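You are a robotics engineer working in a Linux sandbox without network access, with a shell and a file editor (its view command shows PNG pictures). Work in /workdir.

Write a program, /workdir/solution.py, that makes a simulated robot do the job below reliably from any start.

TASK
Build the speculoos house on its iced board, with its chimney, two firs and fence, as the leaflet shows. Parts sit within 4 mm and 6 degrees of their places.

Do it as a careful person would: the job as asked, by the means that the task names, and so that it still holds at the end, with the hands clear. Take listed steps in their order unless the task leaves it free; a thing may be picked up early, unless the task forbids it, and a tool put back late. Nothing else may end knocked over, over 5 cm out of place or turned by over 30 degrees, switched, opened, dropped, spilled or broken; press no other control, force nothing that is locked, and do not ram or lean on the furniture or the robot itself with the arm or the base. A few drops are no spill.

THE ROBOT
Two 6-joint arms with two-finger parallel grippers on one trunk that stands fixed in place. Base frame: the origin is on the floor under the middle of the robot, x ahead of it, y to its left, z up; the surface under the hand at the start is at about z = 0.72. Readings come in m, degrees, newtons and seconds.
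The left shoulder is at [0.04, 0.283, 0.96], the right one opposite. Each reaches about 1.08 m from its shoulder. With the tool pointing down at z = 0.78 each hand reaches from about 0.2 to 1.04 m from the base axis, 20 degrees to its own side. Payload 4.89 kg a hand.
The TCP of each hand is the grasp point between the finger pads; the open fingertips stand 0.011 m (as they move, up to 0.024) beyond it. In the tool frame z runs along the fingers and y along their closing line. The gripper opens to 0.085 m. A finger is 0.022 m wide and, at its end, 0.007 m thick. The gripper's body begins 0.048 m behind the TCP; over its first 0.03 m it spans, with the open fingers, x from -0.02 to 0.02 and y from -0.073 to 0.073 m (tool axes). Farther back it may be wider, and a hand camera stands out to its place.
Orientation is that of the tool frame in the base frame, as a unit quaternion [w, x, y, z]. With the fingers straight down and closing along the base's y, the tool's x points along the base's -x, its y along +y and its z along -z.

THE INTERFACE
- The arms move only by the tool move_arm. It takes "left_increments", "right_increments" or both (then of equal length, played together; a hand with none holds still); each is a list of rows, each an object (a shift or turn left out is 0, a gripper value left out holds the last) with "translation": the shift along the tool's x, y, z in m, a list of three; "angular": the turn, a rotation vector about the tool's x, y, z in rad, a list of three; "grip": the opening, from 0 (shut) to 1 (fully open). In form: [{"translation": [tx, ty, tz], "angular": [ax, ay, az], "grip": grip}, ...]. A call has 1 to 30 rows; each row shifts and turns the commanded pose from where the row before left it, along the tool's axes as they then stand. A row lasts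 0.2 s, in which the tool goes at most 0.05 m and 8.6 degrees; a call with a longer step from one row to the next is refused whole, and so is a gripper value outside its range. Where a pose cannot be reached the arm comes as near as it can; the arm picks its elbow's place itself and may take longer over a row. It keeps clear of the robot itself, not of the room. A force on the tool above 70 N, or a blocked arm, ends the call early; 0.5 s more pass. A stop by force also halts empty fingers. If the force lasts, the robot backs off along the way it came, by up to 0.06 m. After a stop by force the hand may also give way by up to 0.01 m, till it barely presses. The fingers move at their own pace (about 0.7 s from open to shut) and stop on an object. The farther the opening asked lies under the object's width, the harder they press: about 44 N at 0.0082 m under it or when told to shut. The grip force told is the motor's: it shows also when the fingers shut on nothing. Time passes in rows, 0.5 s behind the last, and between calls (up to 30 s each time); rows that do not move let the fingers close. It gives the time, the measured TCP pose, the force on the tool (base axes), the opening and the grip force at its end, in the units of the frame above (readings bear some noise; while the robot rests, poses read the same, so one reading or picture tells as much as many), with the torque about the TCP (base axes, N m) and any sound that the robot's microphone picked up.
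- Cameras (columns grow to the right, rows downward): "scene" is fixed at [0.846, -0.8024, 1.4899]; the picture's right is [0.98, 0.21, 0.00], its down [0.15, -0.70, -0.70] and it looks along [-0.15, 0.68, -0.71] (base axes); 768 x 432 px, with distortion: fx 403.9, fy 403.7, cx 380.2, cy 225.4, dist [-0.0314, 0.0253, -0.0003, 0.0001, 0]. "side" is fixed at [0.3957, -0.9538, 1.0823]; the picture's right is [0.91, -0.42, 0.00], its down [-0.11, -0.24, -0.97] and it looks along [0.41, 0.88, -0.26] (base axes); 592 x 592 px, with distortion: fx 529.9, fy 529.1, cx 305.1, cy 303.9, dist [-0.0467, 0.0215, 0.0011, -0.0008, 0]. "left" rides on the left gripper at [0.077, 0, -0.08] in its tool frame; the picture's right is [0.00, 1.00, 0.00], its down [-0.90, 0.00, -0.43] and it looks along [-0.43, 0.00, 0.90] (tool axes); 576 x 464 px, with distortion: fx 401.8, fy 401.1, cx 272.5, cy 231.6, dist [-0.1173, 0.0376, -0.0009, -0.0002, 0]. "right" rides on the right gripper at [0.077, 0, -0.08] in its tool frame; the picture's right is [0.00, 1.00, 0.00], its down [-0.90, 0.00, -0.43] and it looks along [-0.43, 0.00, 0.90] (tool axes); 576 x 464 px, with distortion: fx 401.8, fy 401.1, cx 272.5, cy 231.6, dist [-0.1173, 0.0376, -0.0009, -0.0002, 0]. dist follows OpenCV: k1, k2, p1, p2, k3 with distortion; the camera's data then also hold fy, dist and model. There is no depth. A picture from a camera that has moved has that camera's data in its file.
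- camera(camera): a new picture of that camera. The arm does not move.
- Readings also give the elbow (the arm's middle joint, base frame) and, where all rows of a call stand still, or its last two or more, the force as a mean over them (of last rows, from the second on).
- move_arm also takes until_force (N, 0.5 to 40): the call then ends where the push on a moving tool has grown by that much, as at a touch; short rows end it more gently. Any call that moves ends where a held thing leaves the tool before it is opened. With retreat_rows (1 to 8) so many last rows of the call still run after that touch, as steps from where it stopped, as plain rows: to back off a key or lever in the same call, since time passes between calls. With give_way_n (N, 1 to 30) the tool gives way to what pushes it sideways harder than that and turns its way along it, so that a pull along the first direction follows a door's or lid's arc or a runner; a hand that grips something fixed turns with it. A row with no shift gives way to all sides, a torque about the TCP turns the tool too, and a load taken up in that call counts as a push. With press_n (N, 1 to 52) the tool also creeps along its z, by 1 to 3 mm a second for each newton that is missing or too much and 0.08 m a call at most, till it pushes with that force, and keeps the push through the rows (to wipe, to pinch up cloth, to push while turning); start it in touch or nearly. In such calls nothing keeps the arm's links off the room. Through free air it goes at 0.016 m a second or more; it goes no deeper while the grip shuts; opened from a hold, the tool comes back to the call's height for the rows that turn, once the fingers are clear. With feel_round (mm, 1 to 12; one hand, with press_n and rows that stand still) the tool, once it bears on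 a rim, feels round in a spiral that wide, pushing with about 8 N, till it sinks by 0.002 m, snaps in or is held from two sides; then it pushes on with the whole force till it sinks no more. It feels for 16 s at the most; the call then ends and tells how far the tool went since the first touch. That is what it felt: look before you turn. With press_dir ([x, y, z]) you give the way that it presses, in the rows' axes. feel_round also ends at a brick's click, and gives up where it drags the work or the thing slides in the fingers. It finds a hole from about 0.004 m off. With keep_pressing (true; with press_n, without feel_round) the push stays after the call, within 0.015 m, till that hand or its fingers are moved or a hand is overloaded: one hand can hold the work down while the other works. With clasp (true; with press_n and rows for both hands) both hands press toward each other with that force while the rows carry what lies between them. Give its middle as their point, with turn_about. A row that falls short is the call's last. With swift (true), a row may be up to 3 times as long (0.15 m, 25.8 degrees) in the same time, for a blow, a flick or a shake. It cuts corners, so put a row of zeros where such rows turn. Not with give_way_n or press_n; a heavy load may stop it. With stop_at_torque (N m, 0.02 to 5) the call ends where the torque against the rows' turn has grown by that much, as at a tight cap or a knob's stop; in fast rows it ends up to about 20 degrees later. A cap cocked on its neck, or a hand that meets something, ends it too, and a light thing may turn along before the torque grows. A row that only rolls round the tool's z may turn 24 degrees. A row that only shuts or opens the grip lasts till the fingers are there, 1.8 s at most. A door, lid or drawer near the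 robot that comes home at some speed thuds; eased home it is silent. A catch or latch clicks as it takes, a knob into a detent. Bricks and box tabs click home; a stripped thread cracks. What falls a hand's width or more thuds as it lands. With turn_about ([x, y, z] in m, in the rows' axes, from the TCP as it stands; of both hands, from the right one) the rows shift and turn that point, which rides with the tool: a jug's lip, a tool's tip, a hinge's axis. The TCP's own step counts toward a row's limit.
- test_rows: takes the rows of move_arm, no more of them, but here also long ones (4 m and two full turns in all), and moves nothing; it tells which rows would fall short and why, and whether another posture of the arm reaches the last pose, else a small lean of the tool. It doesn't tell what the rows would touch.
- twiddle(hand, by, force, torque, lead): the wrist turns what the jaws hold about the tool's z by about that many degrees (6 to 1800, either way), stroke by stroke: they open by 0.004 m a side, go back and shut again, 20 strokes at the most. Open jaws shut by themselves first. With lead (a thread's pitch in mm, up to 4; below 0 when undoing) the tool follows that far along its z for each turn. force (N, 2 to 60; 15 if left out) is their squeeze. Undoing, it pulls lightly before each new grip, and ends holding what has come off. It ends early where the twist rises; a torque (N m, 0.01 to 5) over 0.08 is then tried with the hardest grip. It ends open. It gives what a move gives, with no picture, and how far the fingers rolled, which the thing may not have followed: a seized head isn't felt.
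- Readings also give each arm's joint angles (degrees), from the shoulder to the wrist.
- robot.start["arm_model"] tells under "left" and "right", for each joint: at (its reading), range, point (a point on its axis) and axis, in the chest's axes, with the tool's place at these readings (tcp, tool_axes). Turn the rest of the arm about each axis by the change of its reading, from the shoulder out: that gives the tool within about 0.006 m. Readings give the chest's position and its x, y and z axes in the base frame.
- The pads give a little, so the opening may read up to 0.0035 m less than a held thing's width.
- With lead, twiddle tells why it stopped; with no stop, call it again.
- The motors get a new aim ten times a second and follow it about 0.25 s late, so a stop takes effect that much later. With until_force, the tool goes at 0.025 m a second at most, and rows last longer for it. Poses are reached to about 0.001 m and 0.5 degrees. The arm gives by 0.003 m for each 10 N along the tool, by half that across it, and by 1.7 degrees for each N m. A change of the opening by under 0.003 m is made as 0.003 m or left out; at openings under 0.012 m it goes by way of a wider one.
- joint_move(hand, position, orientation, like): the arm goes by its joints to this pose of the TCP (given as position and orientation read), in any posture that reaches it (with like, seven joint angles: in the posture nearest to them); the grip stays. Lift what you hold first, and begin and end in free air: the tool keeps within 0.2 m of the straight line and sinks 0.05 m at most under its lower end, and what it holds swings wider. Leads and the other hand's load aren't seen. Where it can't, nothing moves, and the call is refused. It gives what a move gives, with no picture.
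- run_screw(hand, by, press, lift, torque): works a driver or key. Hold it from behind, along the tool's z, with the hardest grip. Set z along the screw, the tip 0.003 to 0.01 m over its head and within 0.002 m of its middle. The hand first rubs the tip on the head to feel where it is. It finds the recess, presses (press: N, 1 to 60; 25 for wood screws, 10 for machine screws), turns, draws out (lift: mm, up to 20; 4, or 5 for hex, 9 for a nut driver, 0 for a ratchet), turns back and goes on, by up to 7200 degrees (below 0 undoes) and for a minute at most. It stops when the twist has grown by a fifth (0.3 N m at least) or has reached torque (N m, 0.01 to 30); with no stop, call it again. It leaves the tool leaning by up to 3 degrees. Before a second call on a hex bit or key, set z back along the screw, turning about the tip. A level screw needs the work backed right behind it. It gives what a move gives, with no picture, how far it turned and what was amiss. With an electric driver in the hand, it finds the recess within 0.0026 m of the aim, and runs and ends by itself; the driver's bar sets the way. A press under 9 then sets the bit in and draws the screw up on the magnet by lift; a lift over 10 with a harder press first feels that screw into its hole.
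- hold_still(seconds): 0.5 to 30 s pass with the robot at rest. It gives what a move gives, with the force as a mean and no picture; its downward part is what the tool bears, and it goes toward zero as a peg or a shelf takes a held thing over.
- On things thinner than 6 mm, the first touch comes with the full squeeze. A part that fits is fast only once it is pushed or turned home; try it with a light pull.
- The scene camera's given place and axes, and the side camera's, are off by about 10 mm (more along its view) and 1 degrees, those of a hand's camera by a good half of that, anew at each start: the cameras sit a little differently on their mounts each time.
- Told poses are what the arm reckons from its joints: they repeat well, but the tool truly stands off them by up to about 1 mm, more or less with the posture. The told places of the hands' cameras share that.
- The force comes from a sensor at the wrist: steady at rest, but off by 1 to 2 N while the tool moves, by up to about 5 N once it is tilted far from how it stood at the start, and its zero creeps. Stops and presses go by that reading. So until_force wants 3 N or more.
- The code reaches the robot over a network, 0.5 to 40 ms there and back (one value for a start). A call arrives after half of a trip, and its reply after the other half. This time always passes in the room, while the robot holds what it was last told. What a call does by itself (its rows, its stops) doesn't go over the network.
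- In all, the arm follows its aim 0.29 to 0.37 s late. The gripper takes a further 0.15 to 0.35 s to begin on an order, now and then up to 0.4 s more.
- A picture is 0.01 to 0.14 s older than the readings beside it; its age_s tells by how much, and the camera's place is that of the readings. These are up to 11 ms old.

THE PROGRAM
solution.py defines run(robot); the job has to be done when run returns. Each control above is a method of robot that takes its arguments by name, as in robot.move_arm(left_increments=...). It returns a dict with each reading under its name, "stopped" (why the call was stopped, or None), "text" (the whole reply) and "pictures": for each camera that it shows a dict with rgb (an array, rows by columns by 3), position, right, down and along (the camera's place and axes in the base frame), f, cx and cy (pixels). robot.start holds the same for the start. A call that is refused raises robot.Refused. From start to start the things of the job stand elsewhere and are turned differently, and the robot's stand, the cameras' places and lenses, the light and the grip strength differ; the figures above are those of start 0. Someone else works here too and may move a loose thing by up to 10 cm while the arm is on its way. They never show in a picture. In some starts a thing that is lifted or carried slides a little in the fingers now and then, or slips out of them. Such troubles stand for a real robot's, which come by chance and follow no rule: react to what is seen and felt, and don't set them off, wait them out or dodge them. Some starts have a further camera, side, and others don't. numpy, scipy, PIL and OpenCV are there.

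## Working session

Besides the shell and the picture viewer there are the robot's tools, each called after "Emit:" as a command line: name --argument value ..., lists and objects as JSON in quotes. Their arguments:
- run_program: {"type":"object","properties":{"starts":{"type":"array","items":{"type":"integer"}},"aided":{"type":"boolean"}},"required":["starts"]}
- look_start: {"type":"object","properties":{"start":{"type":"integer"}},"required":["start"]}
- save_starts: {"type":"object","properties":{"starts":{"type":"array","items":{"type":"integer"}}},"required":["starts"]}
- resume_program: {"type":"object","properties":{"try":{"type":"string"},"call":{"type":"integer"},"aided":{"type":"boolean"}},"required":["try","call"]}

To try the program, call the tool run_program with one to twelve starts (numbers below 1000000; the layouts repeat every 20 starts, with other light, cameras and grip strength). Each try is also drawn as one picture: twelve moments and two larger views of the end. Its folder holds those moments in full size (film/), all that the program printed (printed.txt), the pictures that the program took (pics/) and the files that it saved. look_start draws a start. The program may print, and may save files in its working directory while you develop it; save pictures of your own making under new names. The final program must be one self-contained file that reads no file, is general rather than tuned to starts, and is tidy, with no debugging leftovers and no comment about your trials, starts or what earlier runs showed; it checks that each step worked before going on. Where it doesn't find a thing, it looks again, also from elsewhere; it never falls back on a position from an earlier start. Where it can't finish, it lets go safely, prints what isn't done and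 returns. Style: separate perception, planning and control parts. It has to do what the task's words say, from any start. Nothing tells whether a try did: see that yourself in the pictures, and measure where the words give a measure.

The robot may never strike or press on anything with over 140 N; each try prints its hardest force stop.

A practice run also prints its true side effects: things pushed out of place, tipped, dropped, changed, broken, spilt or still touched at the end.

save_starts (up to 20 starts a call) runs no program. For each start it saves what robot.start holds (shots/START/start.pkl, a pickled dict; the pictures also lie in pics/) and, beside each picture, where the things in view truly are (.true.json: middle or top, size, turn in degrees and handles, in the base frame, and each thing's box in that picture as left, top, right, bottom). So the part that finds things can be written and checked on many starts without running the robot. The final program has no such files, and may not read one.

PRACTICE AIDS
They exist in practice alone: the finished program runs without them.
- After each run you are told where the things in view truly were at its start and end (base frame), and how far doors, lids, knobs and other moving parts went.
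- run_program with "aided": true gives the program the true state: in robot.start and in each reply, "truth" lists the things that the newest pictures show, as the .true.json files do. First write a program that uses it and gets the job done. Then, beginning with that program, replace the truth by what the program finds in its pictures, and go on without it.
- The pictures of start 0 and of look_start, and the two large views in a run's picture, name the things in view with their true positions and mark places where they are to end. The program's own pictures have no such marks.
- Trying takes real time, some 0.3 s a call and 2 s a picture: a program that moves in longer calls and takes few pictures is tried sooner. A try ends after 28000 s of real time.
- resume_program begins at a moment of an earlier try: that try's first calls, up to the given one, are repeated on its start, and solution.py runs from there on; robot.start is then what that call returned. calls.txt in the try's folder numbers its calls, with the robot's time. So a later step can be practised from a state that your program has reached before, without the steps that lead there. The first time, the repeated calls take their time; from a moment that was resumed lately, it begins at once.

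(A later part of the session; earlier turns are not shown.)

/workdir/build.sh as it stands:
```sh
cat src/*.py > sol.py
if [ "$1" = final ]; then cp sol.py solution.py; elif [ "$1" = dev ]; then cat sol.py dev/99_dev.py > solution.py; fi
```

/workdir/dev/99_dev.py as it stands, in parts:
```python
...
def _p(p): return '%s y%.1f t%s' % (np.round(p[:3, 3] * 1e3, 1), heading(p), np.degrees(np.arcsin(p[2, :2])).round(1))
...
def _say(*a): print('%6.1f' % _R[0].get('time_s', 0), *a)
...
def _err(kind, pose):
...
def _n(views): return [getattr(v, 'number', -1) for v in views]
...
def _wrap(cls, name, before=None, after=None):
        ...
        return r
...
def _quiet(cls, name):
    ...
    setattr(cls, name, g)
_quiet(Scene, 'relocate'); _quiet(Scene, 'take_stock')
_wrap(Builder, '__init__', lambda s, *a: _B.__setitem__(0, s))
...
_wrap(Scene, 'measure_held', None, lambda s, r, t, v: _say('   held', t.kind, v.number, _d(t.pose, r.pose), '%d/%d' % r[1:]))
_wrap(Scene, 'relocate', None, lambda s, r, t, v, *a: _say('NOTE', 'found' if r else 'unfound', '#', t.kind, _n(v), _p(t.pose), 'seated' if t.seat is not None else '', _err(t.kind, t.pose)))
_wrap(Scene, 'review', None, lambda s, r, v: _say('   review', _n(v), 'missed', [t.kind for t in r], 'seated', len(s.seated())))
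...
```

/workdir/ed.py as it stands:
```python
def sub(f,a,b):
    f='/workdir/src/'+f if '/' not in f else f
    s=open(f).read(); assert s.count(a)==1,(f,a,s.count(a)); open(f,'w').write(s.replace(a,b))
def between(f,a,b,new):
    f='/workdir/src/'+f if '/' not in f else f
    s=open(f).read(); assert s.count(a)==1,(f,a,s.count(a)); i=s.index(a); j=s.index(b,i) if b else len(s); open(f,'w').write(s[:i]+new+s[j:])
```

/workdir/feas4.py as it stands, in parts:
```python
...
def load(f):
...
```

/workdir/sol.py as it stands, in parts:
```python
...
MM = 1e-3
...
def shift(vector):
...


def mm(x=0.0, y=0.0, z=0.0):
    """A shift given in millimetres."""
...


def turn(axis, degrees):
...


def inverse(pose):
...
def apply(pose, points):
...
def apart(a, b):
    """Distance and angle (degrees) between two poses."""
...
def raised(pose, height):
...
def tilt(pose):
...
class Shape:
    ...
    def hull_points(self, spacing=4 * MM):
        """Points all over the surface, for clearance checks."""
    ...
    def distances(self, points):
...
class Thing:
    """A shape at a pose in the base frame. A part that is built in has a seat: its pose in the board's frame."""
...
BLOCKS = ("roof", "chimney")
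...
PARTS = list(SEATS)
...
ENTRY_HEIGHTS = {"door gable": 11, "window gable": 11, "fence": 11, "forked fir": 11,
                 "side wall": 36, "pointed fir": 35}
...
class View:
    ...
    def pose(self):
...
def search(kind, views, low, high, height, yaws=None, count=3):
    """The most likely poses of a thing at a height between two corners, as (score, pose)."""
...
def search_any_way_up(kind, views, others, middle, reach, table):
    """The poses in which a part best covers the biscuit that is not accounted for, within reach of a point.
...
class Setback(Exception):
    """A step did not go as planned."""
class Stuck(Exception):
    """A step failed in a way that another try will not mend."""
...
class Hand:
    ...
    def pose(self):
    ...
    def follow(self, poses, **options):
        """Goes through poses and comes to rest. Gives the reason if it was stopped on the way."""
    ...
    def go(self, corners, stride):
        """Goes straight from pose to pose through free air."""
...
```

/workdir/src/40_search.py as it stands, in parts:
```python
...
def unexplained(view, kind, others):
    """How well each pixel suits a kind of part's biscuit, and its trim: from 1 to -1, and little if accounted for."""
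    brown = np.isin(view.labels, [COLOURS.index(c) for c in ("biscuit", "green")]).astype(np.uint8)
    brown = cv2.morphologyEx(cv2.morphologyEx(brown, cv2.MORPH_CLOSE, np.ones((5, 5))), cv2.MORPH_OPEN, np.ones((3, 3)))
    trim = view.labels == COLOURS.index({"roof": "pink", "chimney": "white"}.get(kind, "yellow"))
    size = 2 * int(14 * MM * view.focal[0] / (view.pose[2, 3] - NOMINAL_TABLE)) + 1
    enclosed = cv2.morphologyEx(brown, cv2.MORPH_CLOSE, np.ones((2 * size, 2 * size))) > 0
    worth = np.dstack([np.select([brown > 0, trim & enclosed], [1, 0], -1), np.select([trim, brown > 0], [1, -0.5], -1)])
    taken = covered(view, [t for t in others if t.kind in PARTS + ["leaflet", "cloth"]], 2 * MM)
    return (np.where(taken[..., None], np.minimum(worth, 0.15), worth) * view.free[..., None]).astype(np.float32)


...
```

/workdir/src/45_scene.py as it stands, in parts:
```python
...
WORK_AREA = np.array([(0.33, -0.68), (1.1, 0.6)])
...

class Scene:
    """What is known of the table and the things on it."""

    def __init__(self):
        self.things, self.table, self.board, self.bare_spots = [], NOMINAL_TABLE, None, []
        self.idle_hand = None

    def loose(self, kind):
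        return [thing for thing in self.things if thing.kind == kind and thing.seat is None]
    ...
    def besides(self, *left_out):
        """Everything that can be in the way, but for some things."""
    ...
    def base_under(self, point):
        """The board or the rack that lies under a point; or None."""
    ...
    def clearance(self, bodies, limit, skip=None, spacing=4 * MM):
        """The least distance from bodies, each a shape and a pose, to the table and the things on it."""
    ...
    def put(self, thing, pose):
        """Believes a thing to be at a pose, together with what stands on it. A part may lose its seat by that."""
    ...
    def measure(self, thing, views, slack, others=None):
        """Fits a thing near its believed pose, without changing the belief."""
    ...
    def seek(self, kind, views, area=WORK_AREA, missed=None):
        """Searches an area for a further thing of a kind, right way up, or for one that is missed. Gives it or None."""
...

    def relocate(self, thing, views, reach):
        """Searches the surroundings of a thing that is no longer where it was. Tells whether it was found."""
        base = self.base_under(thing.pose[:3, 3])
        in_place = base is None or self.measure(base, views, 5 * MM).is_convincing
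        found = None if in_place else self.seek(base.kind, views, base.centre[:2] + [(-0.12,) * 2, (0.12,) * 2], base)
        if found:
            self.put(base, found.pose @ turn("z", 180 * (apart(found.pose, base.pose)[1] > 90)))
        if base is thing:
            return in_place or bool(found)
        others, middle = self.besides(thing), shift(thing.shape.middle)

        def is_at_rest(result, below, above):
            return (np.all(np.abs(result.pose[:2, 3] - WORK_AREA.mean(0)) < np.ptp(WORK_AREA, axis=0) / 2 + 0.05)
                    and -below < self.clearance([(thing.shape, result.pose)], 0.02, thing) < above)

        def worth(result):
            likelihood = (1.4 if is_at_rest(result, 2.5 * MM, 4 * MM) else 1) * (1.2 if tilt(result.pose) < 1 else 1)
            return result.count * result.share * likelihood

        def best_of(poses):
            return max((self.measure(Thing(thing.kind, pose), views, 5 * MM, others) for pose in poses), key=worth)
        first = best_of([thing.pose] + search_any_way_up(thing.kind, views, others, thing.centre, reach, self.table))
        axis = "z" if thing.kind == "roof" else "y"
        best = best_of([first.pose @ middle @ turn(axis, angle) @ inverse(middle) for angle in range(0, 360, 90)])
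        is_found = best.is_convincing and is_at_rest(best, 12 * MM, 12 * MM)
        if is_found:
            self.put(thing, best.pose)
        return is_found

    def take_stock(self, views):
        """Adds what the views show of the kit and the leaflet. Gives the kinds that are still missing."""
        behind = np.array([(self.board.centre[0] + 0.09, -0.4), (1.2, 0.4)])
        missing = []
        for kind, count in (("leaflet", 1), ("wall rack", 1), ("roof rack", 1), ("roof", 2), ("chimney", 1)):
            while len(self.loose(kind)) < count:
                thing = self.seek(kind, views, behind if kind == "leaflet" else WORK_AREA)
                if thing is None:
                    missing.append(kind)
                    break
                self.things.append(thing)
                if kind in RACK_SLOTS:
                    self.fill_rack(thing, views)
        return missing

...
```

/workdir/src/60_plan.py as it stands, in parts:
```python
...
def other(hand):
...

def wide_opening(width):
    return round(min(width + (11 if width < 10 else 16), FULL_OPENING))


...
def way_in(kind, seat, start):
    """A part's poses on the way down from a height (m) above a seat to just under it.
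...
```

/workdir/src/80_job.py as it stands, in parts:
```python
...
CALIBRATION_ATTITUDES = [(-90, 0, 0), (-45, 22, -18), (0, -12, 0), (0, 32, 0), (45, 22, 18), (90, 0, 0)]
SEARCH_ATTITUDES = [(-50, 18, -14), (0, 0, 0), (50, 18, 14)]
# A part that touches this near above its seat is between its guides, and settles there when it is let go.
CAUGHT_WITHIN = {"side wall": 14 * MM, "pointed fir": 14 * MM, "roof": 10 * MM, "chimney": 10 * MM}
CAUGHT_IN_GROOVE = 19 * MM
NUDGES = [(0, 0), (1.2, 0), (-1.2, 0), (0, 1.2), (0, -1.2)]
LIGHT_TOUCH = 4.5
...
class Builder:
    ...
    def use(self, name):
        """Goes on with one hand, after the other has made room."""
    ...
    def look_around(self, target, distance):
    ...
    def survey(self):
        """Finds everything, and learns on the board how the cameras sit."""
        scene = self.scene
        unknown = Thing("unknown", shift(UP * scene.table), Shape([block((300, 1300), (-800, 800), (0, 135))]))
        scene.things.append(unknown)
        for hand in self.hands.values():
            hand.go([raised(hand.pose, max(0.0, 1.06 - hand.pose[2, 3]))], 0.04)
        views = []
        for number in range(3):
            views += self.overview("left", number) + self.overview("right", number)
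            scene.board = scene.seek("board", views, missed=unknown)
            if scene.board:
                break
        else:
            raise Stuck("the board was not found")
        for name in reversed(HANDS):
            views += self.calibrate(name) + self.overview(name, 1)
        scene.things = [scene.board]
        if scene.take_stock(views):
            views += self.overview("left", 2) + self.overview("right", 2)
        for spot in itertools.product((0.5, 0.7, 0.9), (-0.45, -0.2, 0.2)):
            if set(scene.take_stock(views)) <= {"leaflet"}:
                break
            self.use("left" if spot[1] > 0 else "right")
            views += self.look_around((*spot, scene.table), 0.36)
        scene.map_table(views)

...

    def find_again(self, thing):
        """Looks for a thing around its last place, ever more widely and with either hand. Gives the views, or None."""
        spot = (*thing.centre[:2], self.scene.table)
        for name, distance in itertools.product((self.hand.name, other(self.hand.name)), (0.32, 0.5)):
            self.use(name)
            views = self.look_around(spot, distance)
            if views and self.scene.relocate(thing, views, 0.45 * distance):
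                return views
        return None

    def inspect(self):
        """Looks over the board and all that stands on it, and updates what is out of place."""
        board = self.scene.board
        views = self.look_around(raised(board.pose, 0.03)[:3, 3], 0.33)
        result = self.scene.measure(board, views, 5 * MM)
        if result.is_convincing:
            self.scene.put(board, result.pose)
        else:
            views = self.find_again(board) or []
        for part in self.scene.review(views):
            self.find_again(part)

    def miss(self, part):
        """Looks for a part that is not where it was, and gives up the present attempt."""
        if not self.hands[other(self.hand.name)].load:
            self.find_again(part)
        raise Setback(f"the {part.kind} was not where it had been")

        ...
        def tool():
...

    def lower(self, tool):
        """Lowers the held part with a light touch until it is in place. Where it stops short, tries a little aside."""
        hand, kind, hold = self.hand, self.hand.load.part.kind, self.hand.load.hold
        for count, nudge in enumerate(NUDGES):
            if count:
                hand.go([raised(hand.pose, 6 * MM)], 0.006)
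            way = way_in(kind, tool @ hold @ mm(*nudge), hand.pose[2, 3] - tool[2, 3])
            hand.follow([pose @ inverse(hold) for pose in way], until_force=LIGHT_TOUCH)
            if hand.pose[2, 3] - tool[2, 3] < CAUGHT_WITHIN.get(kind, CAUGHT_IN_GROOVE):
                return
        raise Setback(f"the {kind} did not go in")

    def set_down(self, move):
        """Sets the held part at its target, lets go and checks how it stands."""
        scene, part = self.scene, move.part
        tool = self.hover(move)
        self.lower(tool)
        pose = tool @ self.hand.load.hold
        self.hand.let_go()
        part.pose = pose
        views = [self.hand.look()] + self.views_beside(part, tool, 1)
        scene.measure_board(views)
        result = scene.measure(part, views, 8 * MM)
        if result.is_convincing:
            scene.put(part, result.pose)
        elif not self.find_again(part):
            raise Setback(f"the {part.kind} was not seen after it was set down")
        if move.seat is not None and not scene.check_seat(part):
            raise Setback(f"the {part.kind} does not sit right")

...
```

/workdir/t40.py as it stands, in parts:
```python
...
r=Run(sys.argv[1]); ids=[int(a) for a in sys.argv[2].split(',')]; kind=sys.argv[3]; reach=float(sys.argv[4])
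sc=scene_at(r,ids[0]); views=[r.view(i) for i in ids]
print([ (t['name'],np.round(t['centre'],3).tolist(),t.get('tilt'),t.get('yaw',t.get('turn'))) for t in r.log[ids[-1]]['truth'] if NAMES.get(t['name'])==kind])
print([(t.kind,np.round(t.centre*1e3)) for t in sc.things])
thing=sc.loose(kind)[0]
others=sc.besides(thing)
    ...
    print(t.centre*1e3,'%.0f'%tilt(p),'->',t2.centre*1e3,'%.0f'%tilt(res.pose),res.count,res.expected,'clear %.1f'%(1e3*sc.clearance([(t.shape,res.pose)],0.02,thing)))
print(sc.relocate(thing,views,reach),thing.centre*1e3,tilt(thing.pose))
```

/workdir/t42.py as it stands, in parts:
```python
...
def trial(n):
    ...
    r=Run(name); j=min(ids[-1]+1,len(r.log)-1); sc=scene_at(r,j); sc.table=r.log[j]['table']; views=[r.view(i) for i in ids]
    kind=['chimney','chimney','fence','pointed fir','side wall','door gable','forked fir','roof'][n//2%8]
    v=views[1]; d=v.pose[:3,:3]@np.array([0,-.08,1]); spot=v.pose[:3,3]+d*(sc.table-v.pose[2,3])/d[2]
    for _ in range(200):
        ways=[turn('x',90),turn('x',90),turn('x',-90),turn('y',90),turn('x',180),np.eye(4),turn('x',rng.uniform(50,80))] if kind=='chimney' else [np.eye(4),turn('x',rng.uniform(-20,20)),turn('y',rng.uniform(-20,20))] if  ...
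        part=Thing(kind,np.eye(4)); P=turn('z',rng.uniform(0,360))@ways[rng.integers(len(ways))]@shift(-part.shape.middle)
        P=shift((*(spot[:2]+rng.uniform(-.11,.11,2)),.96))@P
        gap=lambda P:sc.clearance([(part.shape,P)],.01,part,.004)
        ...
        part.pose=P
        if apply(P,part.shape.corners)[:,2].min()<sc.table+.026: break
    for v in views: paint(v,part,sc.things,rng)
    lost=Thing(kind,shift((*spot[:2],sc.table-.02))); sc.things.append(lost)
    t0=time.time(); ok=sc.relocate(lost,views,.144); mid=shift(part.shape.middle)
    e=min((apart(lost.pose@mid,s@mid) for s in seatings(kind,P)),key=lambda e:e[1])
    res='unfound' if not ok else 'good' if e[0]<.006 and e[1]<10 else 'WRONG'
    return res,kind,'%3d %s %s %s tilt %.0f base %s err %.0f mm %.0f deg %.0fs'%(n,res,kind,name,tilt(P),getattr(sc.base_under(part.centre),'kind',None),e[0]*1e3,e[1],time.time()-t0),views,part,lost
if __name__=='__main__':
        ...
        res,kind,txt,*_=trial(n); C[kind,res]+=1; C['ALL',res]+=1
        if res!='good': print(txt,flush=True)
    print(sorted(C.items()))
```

View /workdir/v/a.png

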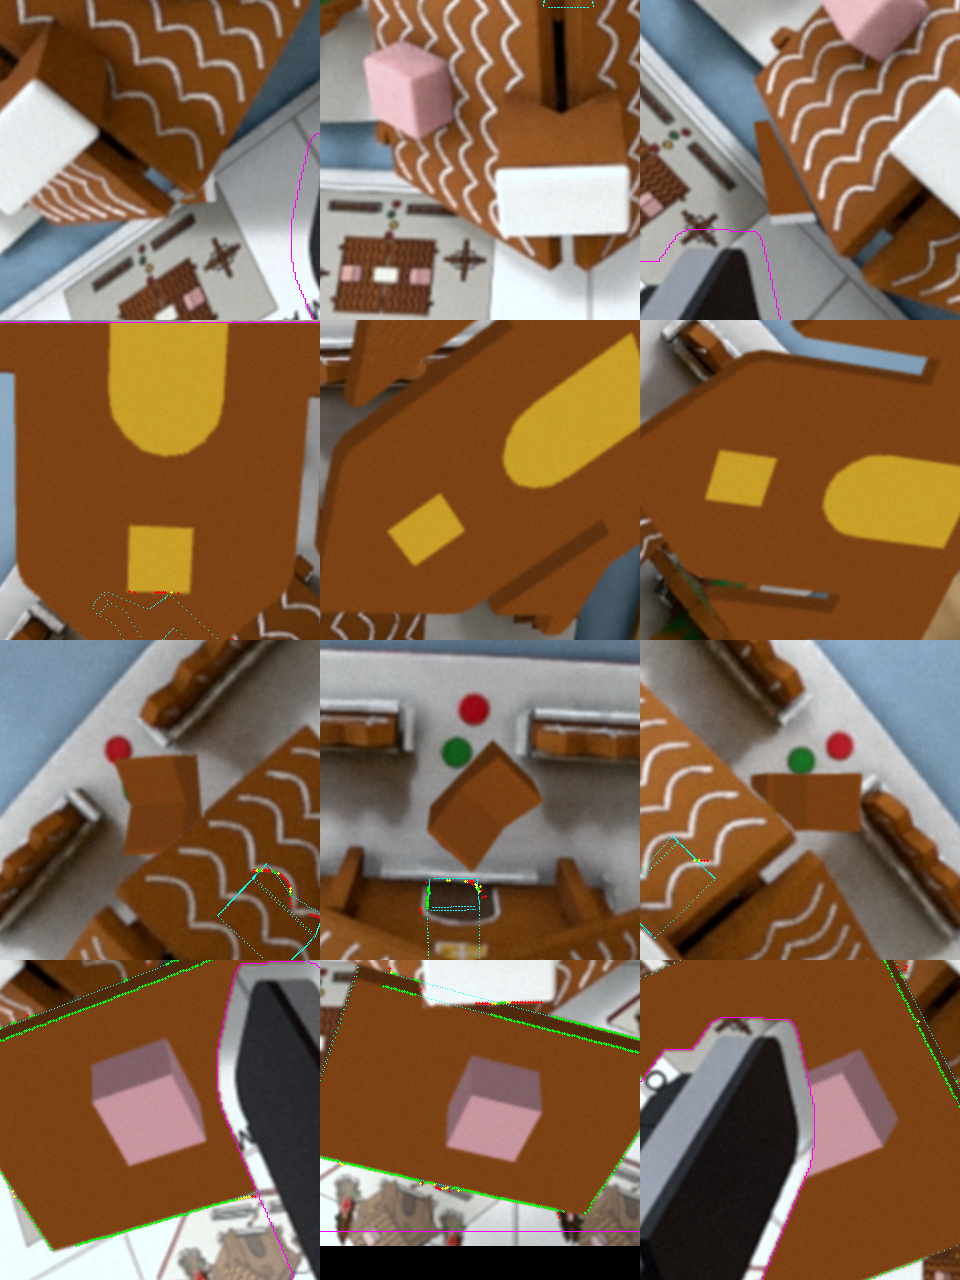

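```bash
cd /workdir; export OMP_NUM_THREADS=1; sed -i "s/^print(\[(t.kind,np.round(t.centre\*1e3)) for t in sc.things\])//; s/^thing=sc.loose(kind)\[0\]/thing=(sc.loose(kind) or [t for t in sc.things if t.kind==kind])[-1]/" t40.py; python3 t40.py 017_start161 54,55,56 "door gable" 0.225;  python3 t40.py 017_start161 35,36,37 "window gable" 0.144; python3 t40.py 017_start163 57,58,59 chimney 0.144;python3 t40.py 017_start163 60,61,62 chimney 0.225; python3 t40.py 015_start134 66,67,68 chimney 0.144;  sed -n '/TAKE side wall/,/ 45[0-9]\.[0-9] /p' runs/017_start161*/trace.txt | cut -c1-170 | head -50
```

```text
[('door gable', [0.831, 0.368, 0.791], 0, 92.0)]
search 2.2458083629608154
[732.7  64.1 793.2] 0 -> [732.7  64.1 793.2] 0 0 514 clear -0.0
[939.9 299.6 877.7] 106 -> [939.9 299.6 877.7] 106 0 5 clear -1.5
[992.7 308.6 918.4] 18 -> [1007.7  275.3  922.1] 29 19 34 clear -0.8
[961.4 294.  897.4] 98 -> [961.4 294.  897.4] 98 0 17 clear -1.8
[949.4 303.6 881.8] 88 -> [949.4 303.6 881.8] 88 0 5 clear 1.9
[973.1 294.  901.3] 159 -> [976.9 291.5 901. ] 162 29 41 clear -0.7
True [981.  285.1 903.5] 168.91680408620365
[('window gable', [0.629, 0.485, 0.746], 112, -164.0)]
search 1.9622831344604492
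[812.7  60.9 793.3] 0 -> [812.7  60.9 793.3] 0 0 424 clear 0.0
[732.4  63.8 791.6] 2 -> [732.3  64.3 794.5] 0 344 380 clear -1.3
True [732.3  64.3 794.5] 0.003061242525485138
[('biscuit chimney', [0.339, -0.221, 0.731], 90, 146.0)]
search 3.7046022415161133
[ 529.4 -170.9  720. ] 15 -> [ 527.3 -170.5  726.1] 17 12 419 clear -20.5
[599.   -1.5 805.1] 68 -> [599.   -1.5 805.1] 68 0 0 clear -3.5
[601.1 -17.8 815.9] 71 -> [604.9 -18.2 815.3] 57 36 47 clear -8.8
[ 346.9 -188.   846.6] 41 -> [ 346.9 -188.   846.6] 41 0 1 clear 20.0
[ 344.5 -216.6  746.9] 77 -> [ 347.6 -221.8  743.6] 68 12 94 clear -4.2
[614.9 -22.9 794.2] 87 -> [614.9 -22.9 794.2] 87 0 31 clear -5.3
[ 351.  -216.6  751.2] 146 -> [ 346.5 -214.2  741.2] 158 129 168 clear -6.2
True [ 343.  -216.2  737.3] 151.85730703729374
[('biscuit chimney', [0.339, -0.221, 0.731], 90, 146.0)]
search 3.4960978031158447
[ 529.4 -170.9  720. ] 15 -> [ 527.6 -173.6  731.2] 17 53 422 clear -15.3
[ 338.4 -217.   743.2] 84 -> [ 338.5 -221.   735.4] 85 261 550 clear -6.5
[ 338.6 -219.6  731.7] 90 -> [ 338.1 -219.5  731. ] 89 509 544 clear -0.7
[ 338.9 -216.8  743.1] 83 -> [ 338.5 -221.   735.3] 85 263 550 clear -6.6
[ 338.4 -219.5  731.8] 91 -> [ 338.1 -219.5  731. ] 89 510 544 clear -0.7
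[ 344.8 -218.4  747.4] 155 -> [ 344.4 -217.8  742.3] 161 302 567 clear -5.2
True [ 338.1 -219.5  731. ] 89.08687003489264
[('biscuit chimney', [0.463, -0.295, 0.731], 90, 113.0)]
search 3.382114887237549
[ 541.3 -371.4  720. ] 0 -> [ 541.3 -371.4  720. ] 0 0 78 clear -22.1
[ 462.5 -293.9  741.3] 81 -> [ 463.9 -294.8  743.8] 76 175 454 clear -0.1
[ 462.2 -295.5  732.4] 92 -> [ 462.  -295.6  730.7] 90 609 624 clear -0.5
[ 462.4 -294.7  741.5] 81 -> [ 463.  -292.5  741.7] 82 186 479 clear 0.1
[ 461.9 -294.7  731.4] 91 -> [ 462.  -295.6  730.7] 90 609 624 clear -0.5
[ 464.8 -296.1  744.6] 173 -> [ 465.3 -295.4  741.8] 166 257 598 clear -4.4
True [ 462.  -295.6  730.6] 89.82935599459007
 278.0 TAKE side wall left [677.8 360.6 730.3] y-87.8 t[ 0. -0.] spot [ 0.  0. 58.] lean 0 w7
 292.0    measure side wall [28] [-1.   2.1 -0.2] [0.  0.  0.3] 179/193 err [-1.  1.  2.] tilt 0/0 yaw 1
 296.2    there True 0.86
 296.2    measure side wall [28, 29] [-0.3  0.5 -1.1] [-0.   0.   0.1] 252/268 err [-1.  1.  1.] tilt 0/0 yaw 1
 317.6    tries 1.4 0.4 0.5 3.0 16.0 grip True 6.8 mm 16.0 N
 319.3    TRUE in hand side wall [ 1.2  0.2  0.3 -0. ]
 325.4    measure board [30] [ 0.4 -0.2 -0.4] [-0.  0. -0.] 188/188 
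 329.0    measure board [31] [-0.1  0.1  0. ] [-0.  0.  0.] 157/157 
 329.0    held side wall 31 [ 0.  -0.6 -0. ] [ 0.  -0.   0.3] 24/55
 348.3    felt off [ 0.8  0.6 39. ] stopped sq 15.9
 357.2    felt off [-0.2  0.6 39.5] stopped sq 15.7
 365.7    felt off [ 0.9  0.7 38.8] stopped sq 16.0
 375.3    felt off [ 0.2 -0.4 39.1] stopped sq 16.3
 383.2    felt off [ 1.8  1.1 39.2] stopped sq 15.5
 383.2 SETBACK Setback the side wall did not go in
 384.3 PUT BACK
 389.0    touch off [ 0.   1.2 -1.9] dF [-0.6  2.3 -3.3] sq 16.1
 404.6    touch off [1.  0.2 5.8] dF [ 0.2  0.1 -0.5] sq 15.6
 409.8 INSPECT
 429.6    measure board [32, 33, 34] [-0.5  0.4  0.1] [-0.  0.  0.] 1059/1059 
 429.6    measure window gable [32, 33, 34] [-0.  0.  0.] [-0. -0.  0.] 0/573 err [ 184. -424.   47.] tilt 0/112 yaw 72
 429.6    review [32, 33, 34] missed ['window gable'] seated 2
 445.4 NOTE found # window gable [35, 36, 37] [732.3  64.3 732.8] y-92.2 t[ 0. -0.]  err [ 103. -421.   49.] tilt 0/112 yaw 72
 445.4 TAKE window gable left [732.3  64.3 732.8] y-92.2 t[ 0. -0.] spot [  0.   0. 100.] lean 0 w7
 465.5    measure board [38] [-0.8 -0.   0.1] [ 0. -0.  0.] 257/257 
 465.5    measure window gable [38] [-0.8  0.1  0.8] [ 0.2 -0.1 -0. ] 206/224 err [ 103. -419.   49.] tilt 0/112 yaw 72
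 469.8    there True 0.96
 469.8    measure window gable [38, 39] [ 0.5  0.1 -0.3] [-0.1 -0.2  0. ] 291/309 err [ 103. -419.   49.] tilt 0/112 yaw 72
 487.4    tries 1.6 2.5 3.0 16.3 grip True 6.8 mm 16.3 N
 493.3    TRUE in hand window gable [ 415.9 -119.6  176.1  111.7]
 494.2    TRUE in hand window gable [ 416.  -119.4  200.9  111.7]
 495.7    TRUE in hand window gable [ 415.5 -200.5  217.2  111.8]
 497.1    TRUE in hand window gable [ 414.9 -200.4  115.9  111.8]
 498.2    measure board [40] [ 1.1 -0.6  0.3] [ 0.  0. -0.] 144/144 
 500.7    TRUE in hand window gable [ 417.5 -198.9   72.2  111.6]
 501.7    measure board [41] [0.  0.6 0.3] [-0.  -0.  -0.1] 71/257 
 501.7 SETBACK Setback the board was not where it had been
 502.9 PUT BACK
 504.4    TRUE in hand window gable [ 417.6 -199.2   91.9  111.7]
 508.7    TRUE in hand window gable [ 124.3 -194.4   80.4  111.6]
 514.6    TRUE in hand window gable [ 126.8 -192.7   62.9  111.9]
 518.7    touch off [ 0.2  0.4 23.3] dF [0.3 1.  0.9] sq 15.8
 524.1 INSPECT
 540.1    measure board [42, 43, 44] [-0.2  0.6 -0.5] [-0. -0. -0.] 1129/1129 
 540.1    measure door gable [42, 43, 44] [ 0. -0. -0.] [-0. -0.  0.] 0/433 err [ -98. -304.    2.] tilt 0/0 yaw -4
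 540.1    review [42, 43, 44] missed ['door gable'] seated 1
 556.7 NOTE unfound # door gable [45, 46, 47] [732.7  64.1 731.4] y87.7 t[-0.  0.] seated err [ -98. -304.    2.] tilt 0/0 yaw -4
 578.9 NOTE unfound # door gable [48, 49, 50] [732.7  64.1 731.4] y87.7 t[-0.  0.] seated err [ -98. -304.    2.] tilt 0/0 yaw -4
 605.4 NOTE unfound # door gable [51, 52, 53] [732.7  64.1 731.4] y87.7 t[-0.  0.] seated err [ -98. -304.    2.] tilt 0/0 yaw -4
 624.7 NOTE found # door gable [54, 55, 56] [965.9 362.4 852.9] y151.6 t[ 40.7 -41.6]  err [126. -62.  85.] tilt 68/0 yaw 60
```

```bash
cd /workdir && cat > t43.py <<'EOF'
import glob,re,collections,sys
first=collections.defaultdict(list)
for d in sorted(glob.glob('runs/%s_*'%sys.argv[1])):
    kind=None; seq=[]
    for l in list(open(d+'/trace.txt'))+['TAKE end left']:
        m=re.search(r'TAKE (.*?) (left|right)',l)
        if m:
            if seq: first[kind].append(seq[0])
            if len(seq)>1: print(d[5:],kind,seq,end)
            kind=m.group(1); seq=[]; end=''
        m=re.search(r'felt off \[(.*?)\]',l)
        if m: seq.append(round(float(m.group(1).split()[2])))
        if 'SETBACK' in l: end=l[24:70].strip()
for k,v in first.items(): print(k,len(v),sorted(collections.Counter(min(x//3*3,60) for x in v).items()))
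EOF
python3 t43.py '01[5-7]'
```

```text
015_start122 side wall [41, 4] 
015_start136 side wall [57, 2] 
015_start137 side wall [39, 3] 
016_start142 side wall [38, 5] 
016_start146 side wall [40, 37, 3] 
016_start149 side wall [36, 0] 
016_start151 side wall [40, 6] 
016_start157 side wall [32, 1] 
017_start161 side wall [39, 40, 39, 39, 39] he side wall did not go in
017_start165 pointed fir [29, 3] 
017_start174 side wall [37, 4] 
017_start177 side wall [38, 34, 3] 
017_start177 side wall [38, 2] 
door gable 38 [(0, 1), (3, 32), (9, 3), (12, 2)]
window gable 42 [(0, 8), (3, 25), (6, 1), (9, 7), (12, 1)]
side wall 71 [(0, 7), (3, 51), (15, 1), (30, 1), (36, 5), (39, 5), (57, 1)]
roof 72 [(0, 21), (3, 45), (6, 5), (9, 1)]
chimney 34 [(3, 29), (6, 3), (9, 2)]
forked fir 68 [(0, 9), (3, 55), (6, 3), (18, 1)]
pointed fir 69 [(0, 9), (3, 54), (6, 4), (12, 1), (27, 1)]
fence 76 [(0, 32), (3, 16), (6, 3), (9, 21), (12, 4)]
```

```bash
cd /workdir && cat > /tmp/e.py <<'EOF'
import sys; sys.path.insert(0,'/workdir')
from ed import *
def swap(f,a,b,new):
    s=open(f).read(); i=s.index(a); j=s.index(b,i); open(f,'w').write(s[:i]+new+s[j:])
swap('src/45_scene.py','    def relocate(self','    def take_stock','''    def relocate_base(self, thing, views):
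        """Searches for the board or the rack under a thing, if that has been moved. Tells whether it was seen."""
        base = self.base_under(thing.pose[:3, 3])
        if base is None or self.measure(base, views, 5 * MM).is_convincing:
            return base is not None
        found = self.seek(base.kind, views, base.centre[:2] + [(-0.12,) * 2, (0.12,) * 2], base)
        if found:
            self.put(base, found.pose @ turn("z", 180 * (apart(found.pose, base.pose)[1] > 90)))
        return bool(found)

    def discover(self, part, views, spot, reach):
        """The fit of a part that the views show at its last place, or any way up within reach of a spot; or None."""
        others, middle = self.besides(part), shift(part.shape.middle)

        def is_at_rest(result, below, above):
            return (np.all(np.abs(result.pose[:2, 3] - WORK_AREA.mean(0)) < np.ptp(WORK_AREA, axis=0) / 2 + 0.08)
                    and -below < self.clearance([(part.shape, result.pose)], 0.02, part) < above)

        def is_another_part(result):
            points = apply(result.pose, part.shape.hull_points())
            return any(np.mean(t.shape.distances(apply(inverse(t.pose), points)) < 2.5 * MM) > 0.7
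                       for t in others if t.kind in PARTS)

        def worth(result):
            likelihood = (1.4 if is_at_rest(result, 2.5 * MM, 4 * MM) else 1) * (1.2 if tilt(result.pose) < 1 else 1)
            return 0 if is_another_part(result) else result.count * result.share * likelihood

        def best_of(poses):
            return max((self.measure(Thing(part.kind, pose), views, 5 * MM, others) for pose in poses), key=worth)
        first = best_of([part.pose] + search_any_way_up(part.kind, views, others, spot, reach, self.table))
        axis = "z" if part.kind == "roof" else "y"
        best = best_of([first.pose @ middle @ turn(axis, angle) @ inverse(middle) for angle in range(0, 360, 90)])
        return best if best.is_convincing and worth(best) and is_at_rest(best, 12 * MM, 12 * MM) else None

''')
f='src/80_job.py'
swap(f,'    def find_again(self','    def inspect','''    def search_near(self, part, spot, distance):
        """Looks for a part around a spot, and once more from nearer if little of it shows. Gives the views, or None."""
        scene = self.scene
        views = self.look_around((*spot, scene.table), distance)
        if views and np.linalg.norm(part.centre[:2] - spot) < 0.1:
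            scene.relocate_base(part, views)
        found = views and scene.discover(part, views, spot, 0.45 * distance + 0.02)
        if found and found.count < WELL_SEEN:
            centre = apply(found.pose, part.shape.middle)
            views = self.look_around(centre, 0.3)
            found = views and scene.discover(part, views, centre, 0.06)
        if not found or found.count < WELL_SEEN / 3:
            return None
        scene.put(part, found.pose)
        return views

    def places_to_look(self, thing):
        """Hands, spots and distances from which to look for a thing: around its last place, then all over the table."""
        for name, distance in itertools.product((self.hand.name, other(self.hand.name)), (0.32, 0.5)):
            yield name, thing.centre[:2], distance
        for spot in sorted(SEARCH_SPOTS, key=lambda spot: np.linalg.norm(spot - thing.centre[:2])):
            yield nearer_hand(spot), spot, 0.42

    def find_again(self, part):
        """Looks for a part that is not where it was. Gives the views that show it, or None."""
        for name, spot, distance in self.places_to_look(part):
            self.use(name)
            views = self.search_near(part, spot, distance)
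            if views:
                return views
        return None

    def find_board_again(self):
        """Looks for the board around its last place. Gives the views that show it."""
        for name, spot, distance in self.places_to_look(self.scene.board):
            self.use(name)
            views = self.look_around((*spot, self.scene.table), distance)
            if views and self.scene.relocate_base(self.scene.board, views):
                return views
        raise Stuck("the board was not found again")

''')
sub(f,'views = self.find_again(board) or []','views = self.find_board_again()')
sub(f,'''        if not self.hands[other(self.hand.name)].load:
            self.find_again(part)
''','''        if not self.hands[other(self.hand.name)].load and not self.find_again(part):
            raise Stuck(f"the {part.kind} was not found")
''')
sub(f,'''        for spot in itertools.product((0.5, 0.7, 0.9), (-0.45, -0.2, 0.2)):
''','''        for spot in SEARCH_SPOTS:
''')
sub(f,'self.use("left" if spot[1] > 0 else "right")','self.use(nearer_hand(spot))')
sub(f,'''SEARCH_ATTITUDES = [(-50, 18, -14), (0, 0, 0), (50, 18, 14)]
''','''SEARCH_ATTITUDES = [(-50, 18, -14), (0, 0, 0), (50, 18, 14)]
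SEARCH_SPOTS = [np.array((x, y)) for y in (-0.2, -0.45, 0.18, 0.45) for x in (0.48, 0.7, 0.9)]
# The number of edge points that leaves no doubt about a part that has been searched for.
WELL_SEEN = 180
''')
sub(f,'NUDGES = [(0, 0), (1.2, 0), (-1.2, 0), (0, 1.2), (0, -1.2)]','NUDGES = [1.2, -1.2, 2.8, -2.8, 4.4, -4.4]')
swap(f,'    def lower(self','    def set_down','''    def lower(self, tool):
        """Lowers the held part with a light touch until it is in place.

        Where it stops short it is tried a little aside: along itself, or across if it stops well above its entry.
        """
        hand, kind, hold = self.hand, self.hand.load.part.kind, self.hand.load.hold
        aside, nudges = [0, 0], [iter(NUDGES), iter(NUDGES[:4])]
        while None not in aside:
            way = way_in(kind, tool @ hold @ mm(*aside), hand.pose[2, 3] - tool[2, 3])
            hand.follow([pose @ inverse(hold) for pose in way], until_force=LIGHT_TOUCH)
            height = hand.pose[2, 3] - tool[2, 3]
            if height < CAUGHT_WITHIN.get(kind, CAUGHT_IN_GROOVE):
                return
            hand.go([raised(hand.pose, 6 * MM)], 0.006)
            axis = int(height / MM > ENTRY_HEIGHTS.get(kind, np.inf) + 14)
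            aside[axis] = next(nudges[axis], None)
        hand.go([raised(tool, hand.pose[2, 3] - tool[2, 3])], 0.003)
        raise Setback(f"the {kind} did not go in")

''')
sub('src/60_plan.py','''def wide_opening(width):''','''def nearer_hand(point):
    return "left" if point[1] > 0 else "right"


def wide_opening(width):''')
d='dev/99_dev.py'
sub(d,"_quiet(Scene, 'relocate');","_quiet(Scene, 'discover'); _quiet(Scene, 'relocate_base');")
s=open(d).read().split('\n')
s=[l if not l.startswith("_wrap(Scene, 'relocate'") else "_wrap(Scene, 'discover', None, lambda s, r, t, v, *a: _say('NOTE', 'found' if r else 'unfound', '#', t.kind, _n(v), *((_p(r.pose), '%d/%d' % r[1:], _err(t.kind, r.pose)) if r else ())))\n_wrap(Scene, 'relocate_base', None, lambda s, r, t, v: _say('   base', r, _n(v)))" for l in s]
open(d,'w').write('\n'.join(s))
sub('t42.py',"ok=sc.relocate(lost,views,.144);","ok=sc.discover(lost,views,spot,.164); lost.pose=ok.pose if ok else lost.pose;")
sub('t42.py',"time.time()-t0),views","time.time()-t0)+(' %d/%d'%ok[1:] if ok else ''),views")
sub('t42.py',"if res!='good':","if res!='good' or int(txt.split()[-1].split('/')[0])<180:")
sub('t42.py',"        if apply(P,part.shape.corners)[:,2].min()<sc.table+.026: break","        if apply(P,part.shape.corners)[:,2].min()<sc.table+.026: break\n    else: return 'skip',kind,'skip',0,0,0")
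sub('t40.py',"print(sc.relocate(thing,views,reach),thing.centre*1e3,tilt(thing.pose))","f=sc.discover(thing,views,thing.centre,reach); print(f and (Thing(kind,f.pose).centre*1e3,tilt(f.pose),f[1:]))")
EOF
python3 /tmp/e.py && sh build.sh && export OMP_NUM_THREADS=1 && awk 'length>120{print FILENAME": "FNR}' src/*.py; python3 t40.py 017_start161 35,36,37 "window gable" 0.144 | tail -1; python3 t42.py 64 112 > /tmp/a.txt 2>&1 & python3 t42.py 112 160 > /tmp/b.txt 2>&1; wait; cat /tmp/a.txt /tmp/b.txt | cut -c1-120
```

```text
True [732.3  64.3 794.5] 0.003061242525485138
 87 WRONG pointed fir 016_start151 tilt 90 base None err 20 mm 99 deg 5s
[(('ALL', 'WRONG'), 1), (('ALL', 'good'), 47), (('chimney', 'good'), 12), (('door gable', 'good'), 6), (('fence', 'good'
114 unfound chimney 015_start121 tilt 0 base roof rack err 60 mm 24 deg 7s
121 WRONG side wall 015_start136 tilt 90 base board err 31 mm 57 deg 7s
143 WRONG roof 017_start169 tilt 0 base board err 57 mm 111 deg 6s
153 unfound side wall 016_start157 tilt 90 base board err 147 mm 95 deg 6s
[(('ALL', 'WRONG'), 2), (('ALL', 'good'), 44), (('ALL', 'unfound'), 2), (('chimney', 'good'), 11), (('chimney', 'unfoundTraceback (most recent call last):
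  File "/tmp/e.py", line 130, in <module>
    sub('t42.py',"ok=sc.relocate(lost,views,.144);","ok=sc.discover(lost,views,spot,.164); lost.pose=ok.pose if ok else lost.pose;")
    ~~~^^^^^^^^^^^^^^^^^^^^^^^^^^^^^^^^^^^^^^^^^^^^^^^^^^^^^^^^^^^^^^^^^^^^^^^^^^^^^^^^^^^^^^^^^^^^^^^^^^^^^^^^^^^^^^^^^^^^^^^^^^^^^
  File "/workdir/ed.py", line 3, in sub
    s=open(f).read(); assert s.count(a)==1,(f,a,s.count(a)); open(f,'w').write(s.replace(a,b))
      ~~~~^^^
FileNotFoundError: [Errno 2] No such file or directory: '/workdir/src/t42.py'
```

```bash
cd /workdir && cat > /tmp/e2.py <<'EOF'
import sys; sys.path.insert(0,'/workdir')
from ed import *
sub('./t42.py',"ok=sc.relocate(lost,views,.144);","ok=sc.discover(lost,views,spot,.164); lost.pose=ok.pose if ok else lost.pose;")
sub('./t42.py',"time.time()-t0),views","time.time()-t0)+(' %d/%d'%ok[1:] if ok else ''),views")
sub('./t42.py',"if res!='good':","if res!='good' or int(txt.split()[-1].split('/')[0])<180:")
sub('./t42.py',"        if apply(P,part.shape.corners)[:,2].min()<sc.table+.026: break","        if apply(P,part.shape.corners)[:,2].min()<sc.table+.026: break\n    else: return 'skip',kind,'skip',0,0,0")
sub('./t40.py',"print(sc.relocate(thing,views,reach),thing.centre*1e3,tilt(thing.pose))","f=sc.discover(thing,views,thing.centre,reach); print(f and (Thing(kind,f.pose).centre*1e3,tilt(f.pose),f[1:]))")
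EOF
python3 /tmp/e2.py; sh build.sh; export OMP_NUM_THREADS=1; awk 'length>120{print FILENAME": "FNR}' src/*.py; python3 t40.py 017_start161 35,36,37 "window gable" 0.144 | tail -1; (python3 t42.py 64 112 > /tmp/a.txt 2>&1 & python3 t42.py 112 160 > /tmp/b.txt 2>&1; wait); cat /tmp/a.txt /tmp/b.txt | cut -c1-120
```

```text
src/40_search.py: 107
None
skip
skip
 87 WRONG pointed fir 016_start151 tilt 90 base None err 42 mm 68 deg 3s 137/211
skip
skip
skip
[(('ALL', 'WRONG'), 1), (('ALL', 'good'), 42), (('ALL', 'skip'), 5), (('chimney', 'good'), 12), (('door gable', 'good'),
114 unfound chimney 015_start121 tilt 0 base roof rack err 60 mm 24 deg 5s
skip
skip
skip
skip
[(('ALL', 'good'), 43), (('ALL', 'skip'), 4), (('ALL', 'unfound'), 1), (('chimney', 'good'), 11), (('chimney', 'unfound'
```

```bash
cd /workdir && export OMP_NUM_THREADS=1; python3 t42.py show 87 114
```

```text
 87 WRONG pointed fir 016_start151 tilt 90 base None err 42 mm 68 deg 3s 137/211
114 unfound chimney 015_start121 tilt 0 base roof rack err 60 mm 24 deg 4s
```

View /workdir/v/a.png

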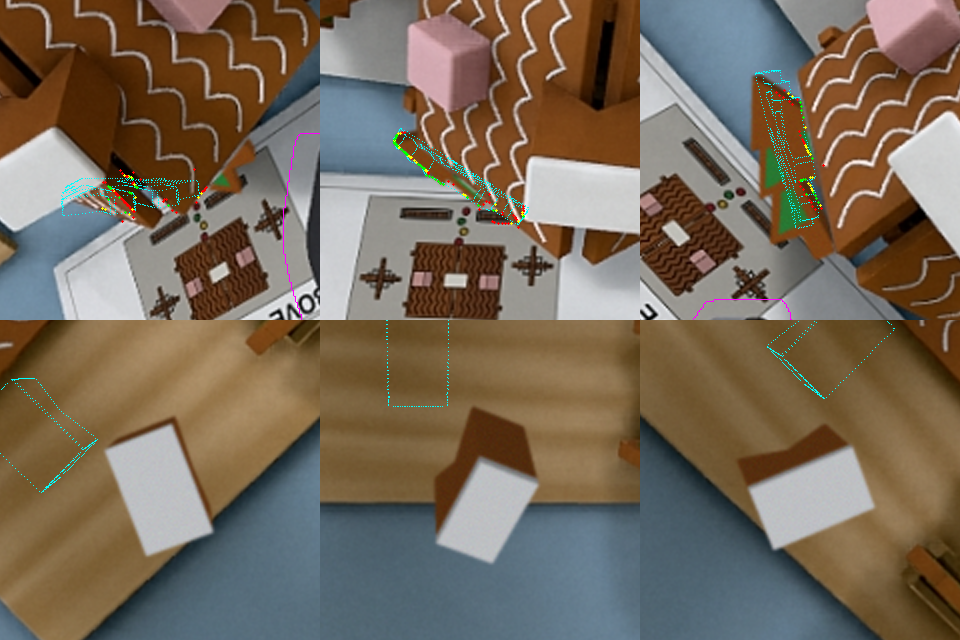

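```bash
cd /workdir && cat > /tmp/e2.py <<'EOF'
import sys; sys.path.insert(0,'/workdir')
from ed import *
sub('45_scene.py','''        first = best_of([part.pose] + search_any_way_up(part.kind, views, others, spot, reach, self.table))
''','''        upright = part.kind in BLOCKS and self.seek(part.kind, views, around(spot, reach), part)
        first = best_of([t.pose for t in (part, upright) if t]
                        + search_any_way_up(part.kind, views, others, spot, reach, self.table))
''')
sub('45_scene.py','base.centre[:2] + [(-0.12,) * 2, (0.12,) * 2], base)','around(base.centre, 0.12), base)')
sub('45_scene.py','''class Scene:''','''def around(point, reach):
    """Two corners of the stretch of the table within reach of a point."""
    return point[:2] + np.array([(-reach, -reach), (reach, reach)])


class Scene:''')
sub('40_search.py','''    worth = np.dstack([np.select([brown > 0, trim & enclosed], [1, 0], -1), np.select([trim, brown > 0], [1, -0.5], -1)])
''','''    worth = np.dstack([np.select([brown > 0, trim & enclosed], [1, 0], -1),
                       np.select([trim, brown > 0], [1, -0.5], -1)])
''')
sub('./t42.py',"[n//2%8]","[n//2%8] if n<1000 else 'chimney'")
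sub('./t42.py',"        part=Thing(kind,np.eye(4));","        if 1000<=n<2000: ways=[np.eye(4)]\n        part=Thing(kind,np.eye(4));")
sub('./t42.py',"if res!='good' or","if res=='skip': continue\n        if res!='good' or")
EOF
python3 /tmp/e2.py; sh build.sh; export OMP_NUM_THREADS=1; awk 'length>120{print FILENAME": "FNR}' src/*.py; (python3 t42.py 1000 1040 > /tmp/a.txt 2>&1 & python3 t42.py 2000 2040 > /tmp/b.txt 2>&1; wait); cat /tmp/a.txt /tmp/b.txt | cut -c1-120
```

```text
1009 good chimney 017_start160 tilt 0 base board err 0 mm 0 deg 5s 163/172
1017 unfound chimney 017_start177 tilt 0 base None err 114 mm 71 deg 4s
1033 unfound chimney 016_start151 tilt 0 base None err 129 mm 60 deg 5s
1039 unfound chimney 016_start150 tilt 0 base board err 84 mm 19 deg 6s
[(('ALL', 'good'), 37), (('ALL', 'unfound'), 3), (('chimney', 'good'), 37), (('chimney', 'unfound'), 3)]
2011 unfound chimney 016_start157 tilt 57 base None err 121 mm 73 deg 5s
2019 unfound chimney 015_start137 tilt 0 base None err 112 mm 24 deg 4s
2031 unfound chimney 016_start151 tilt 57 base None err 109 mm 59 deg 4s
2035 unfound chimney 015_start137 tilt 90 base None err 108 mm 96 deg 4s
[(('ALL', 'good'), 36), (('ALL', 'unfound'), 4), (('chimney', 'good'), 36), (('chimney', 'unfound'), 4)]
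```

```bash
cd /workdir && export OMP_NUM_THREADS=1; sed -i 's/tile(ims,3,.a.); sys.exit()/tile([cv2.resize(i,None,fx=.5,fy=.5,interpolation=3) for i in ims],6,"a"); sys.exit()/' t42.py; python3 t42.py show 1017 1033 1039 2011 2019 2035 >/dev/null
```

```text
(no output)
```

View /workdir/v/a.png

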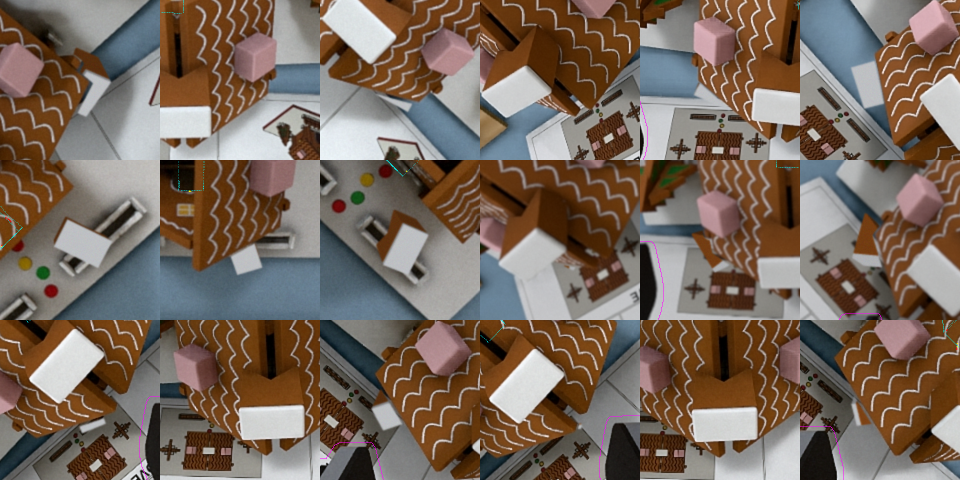

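```bash
cd /workdir && sh build.sh dev && python3 -c "import solution" && cp -r src keep/src_018
```

```text
(no output)
```

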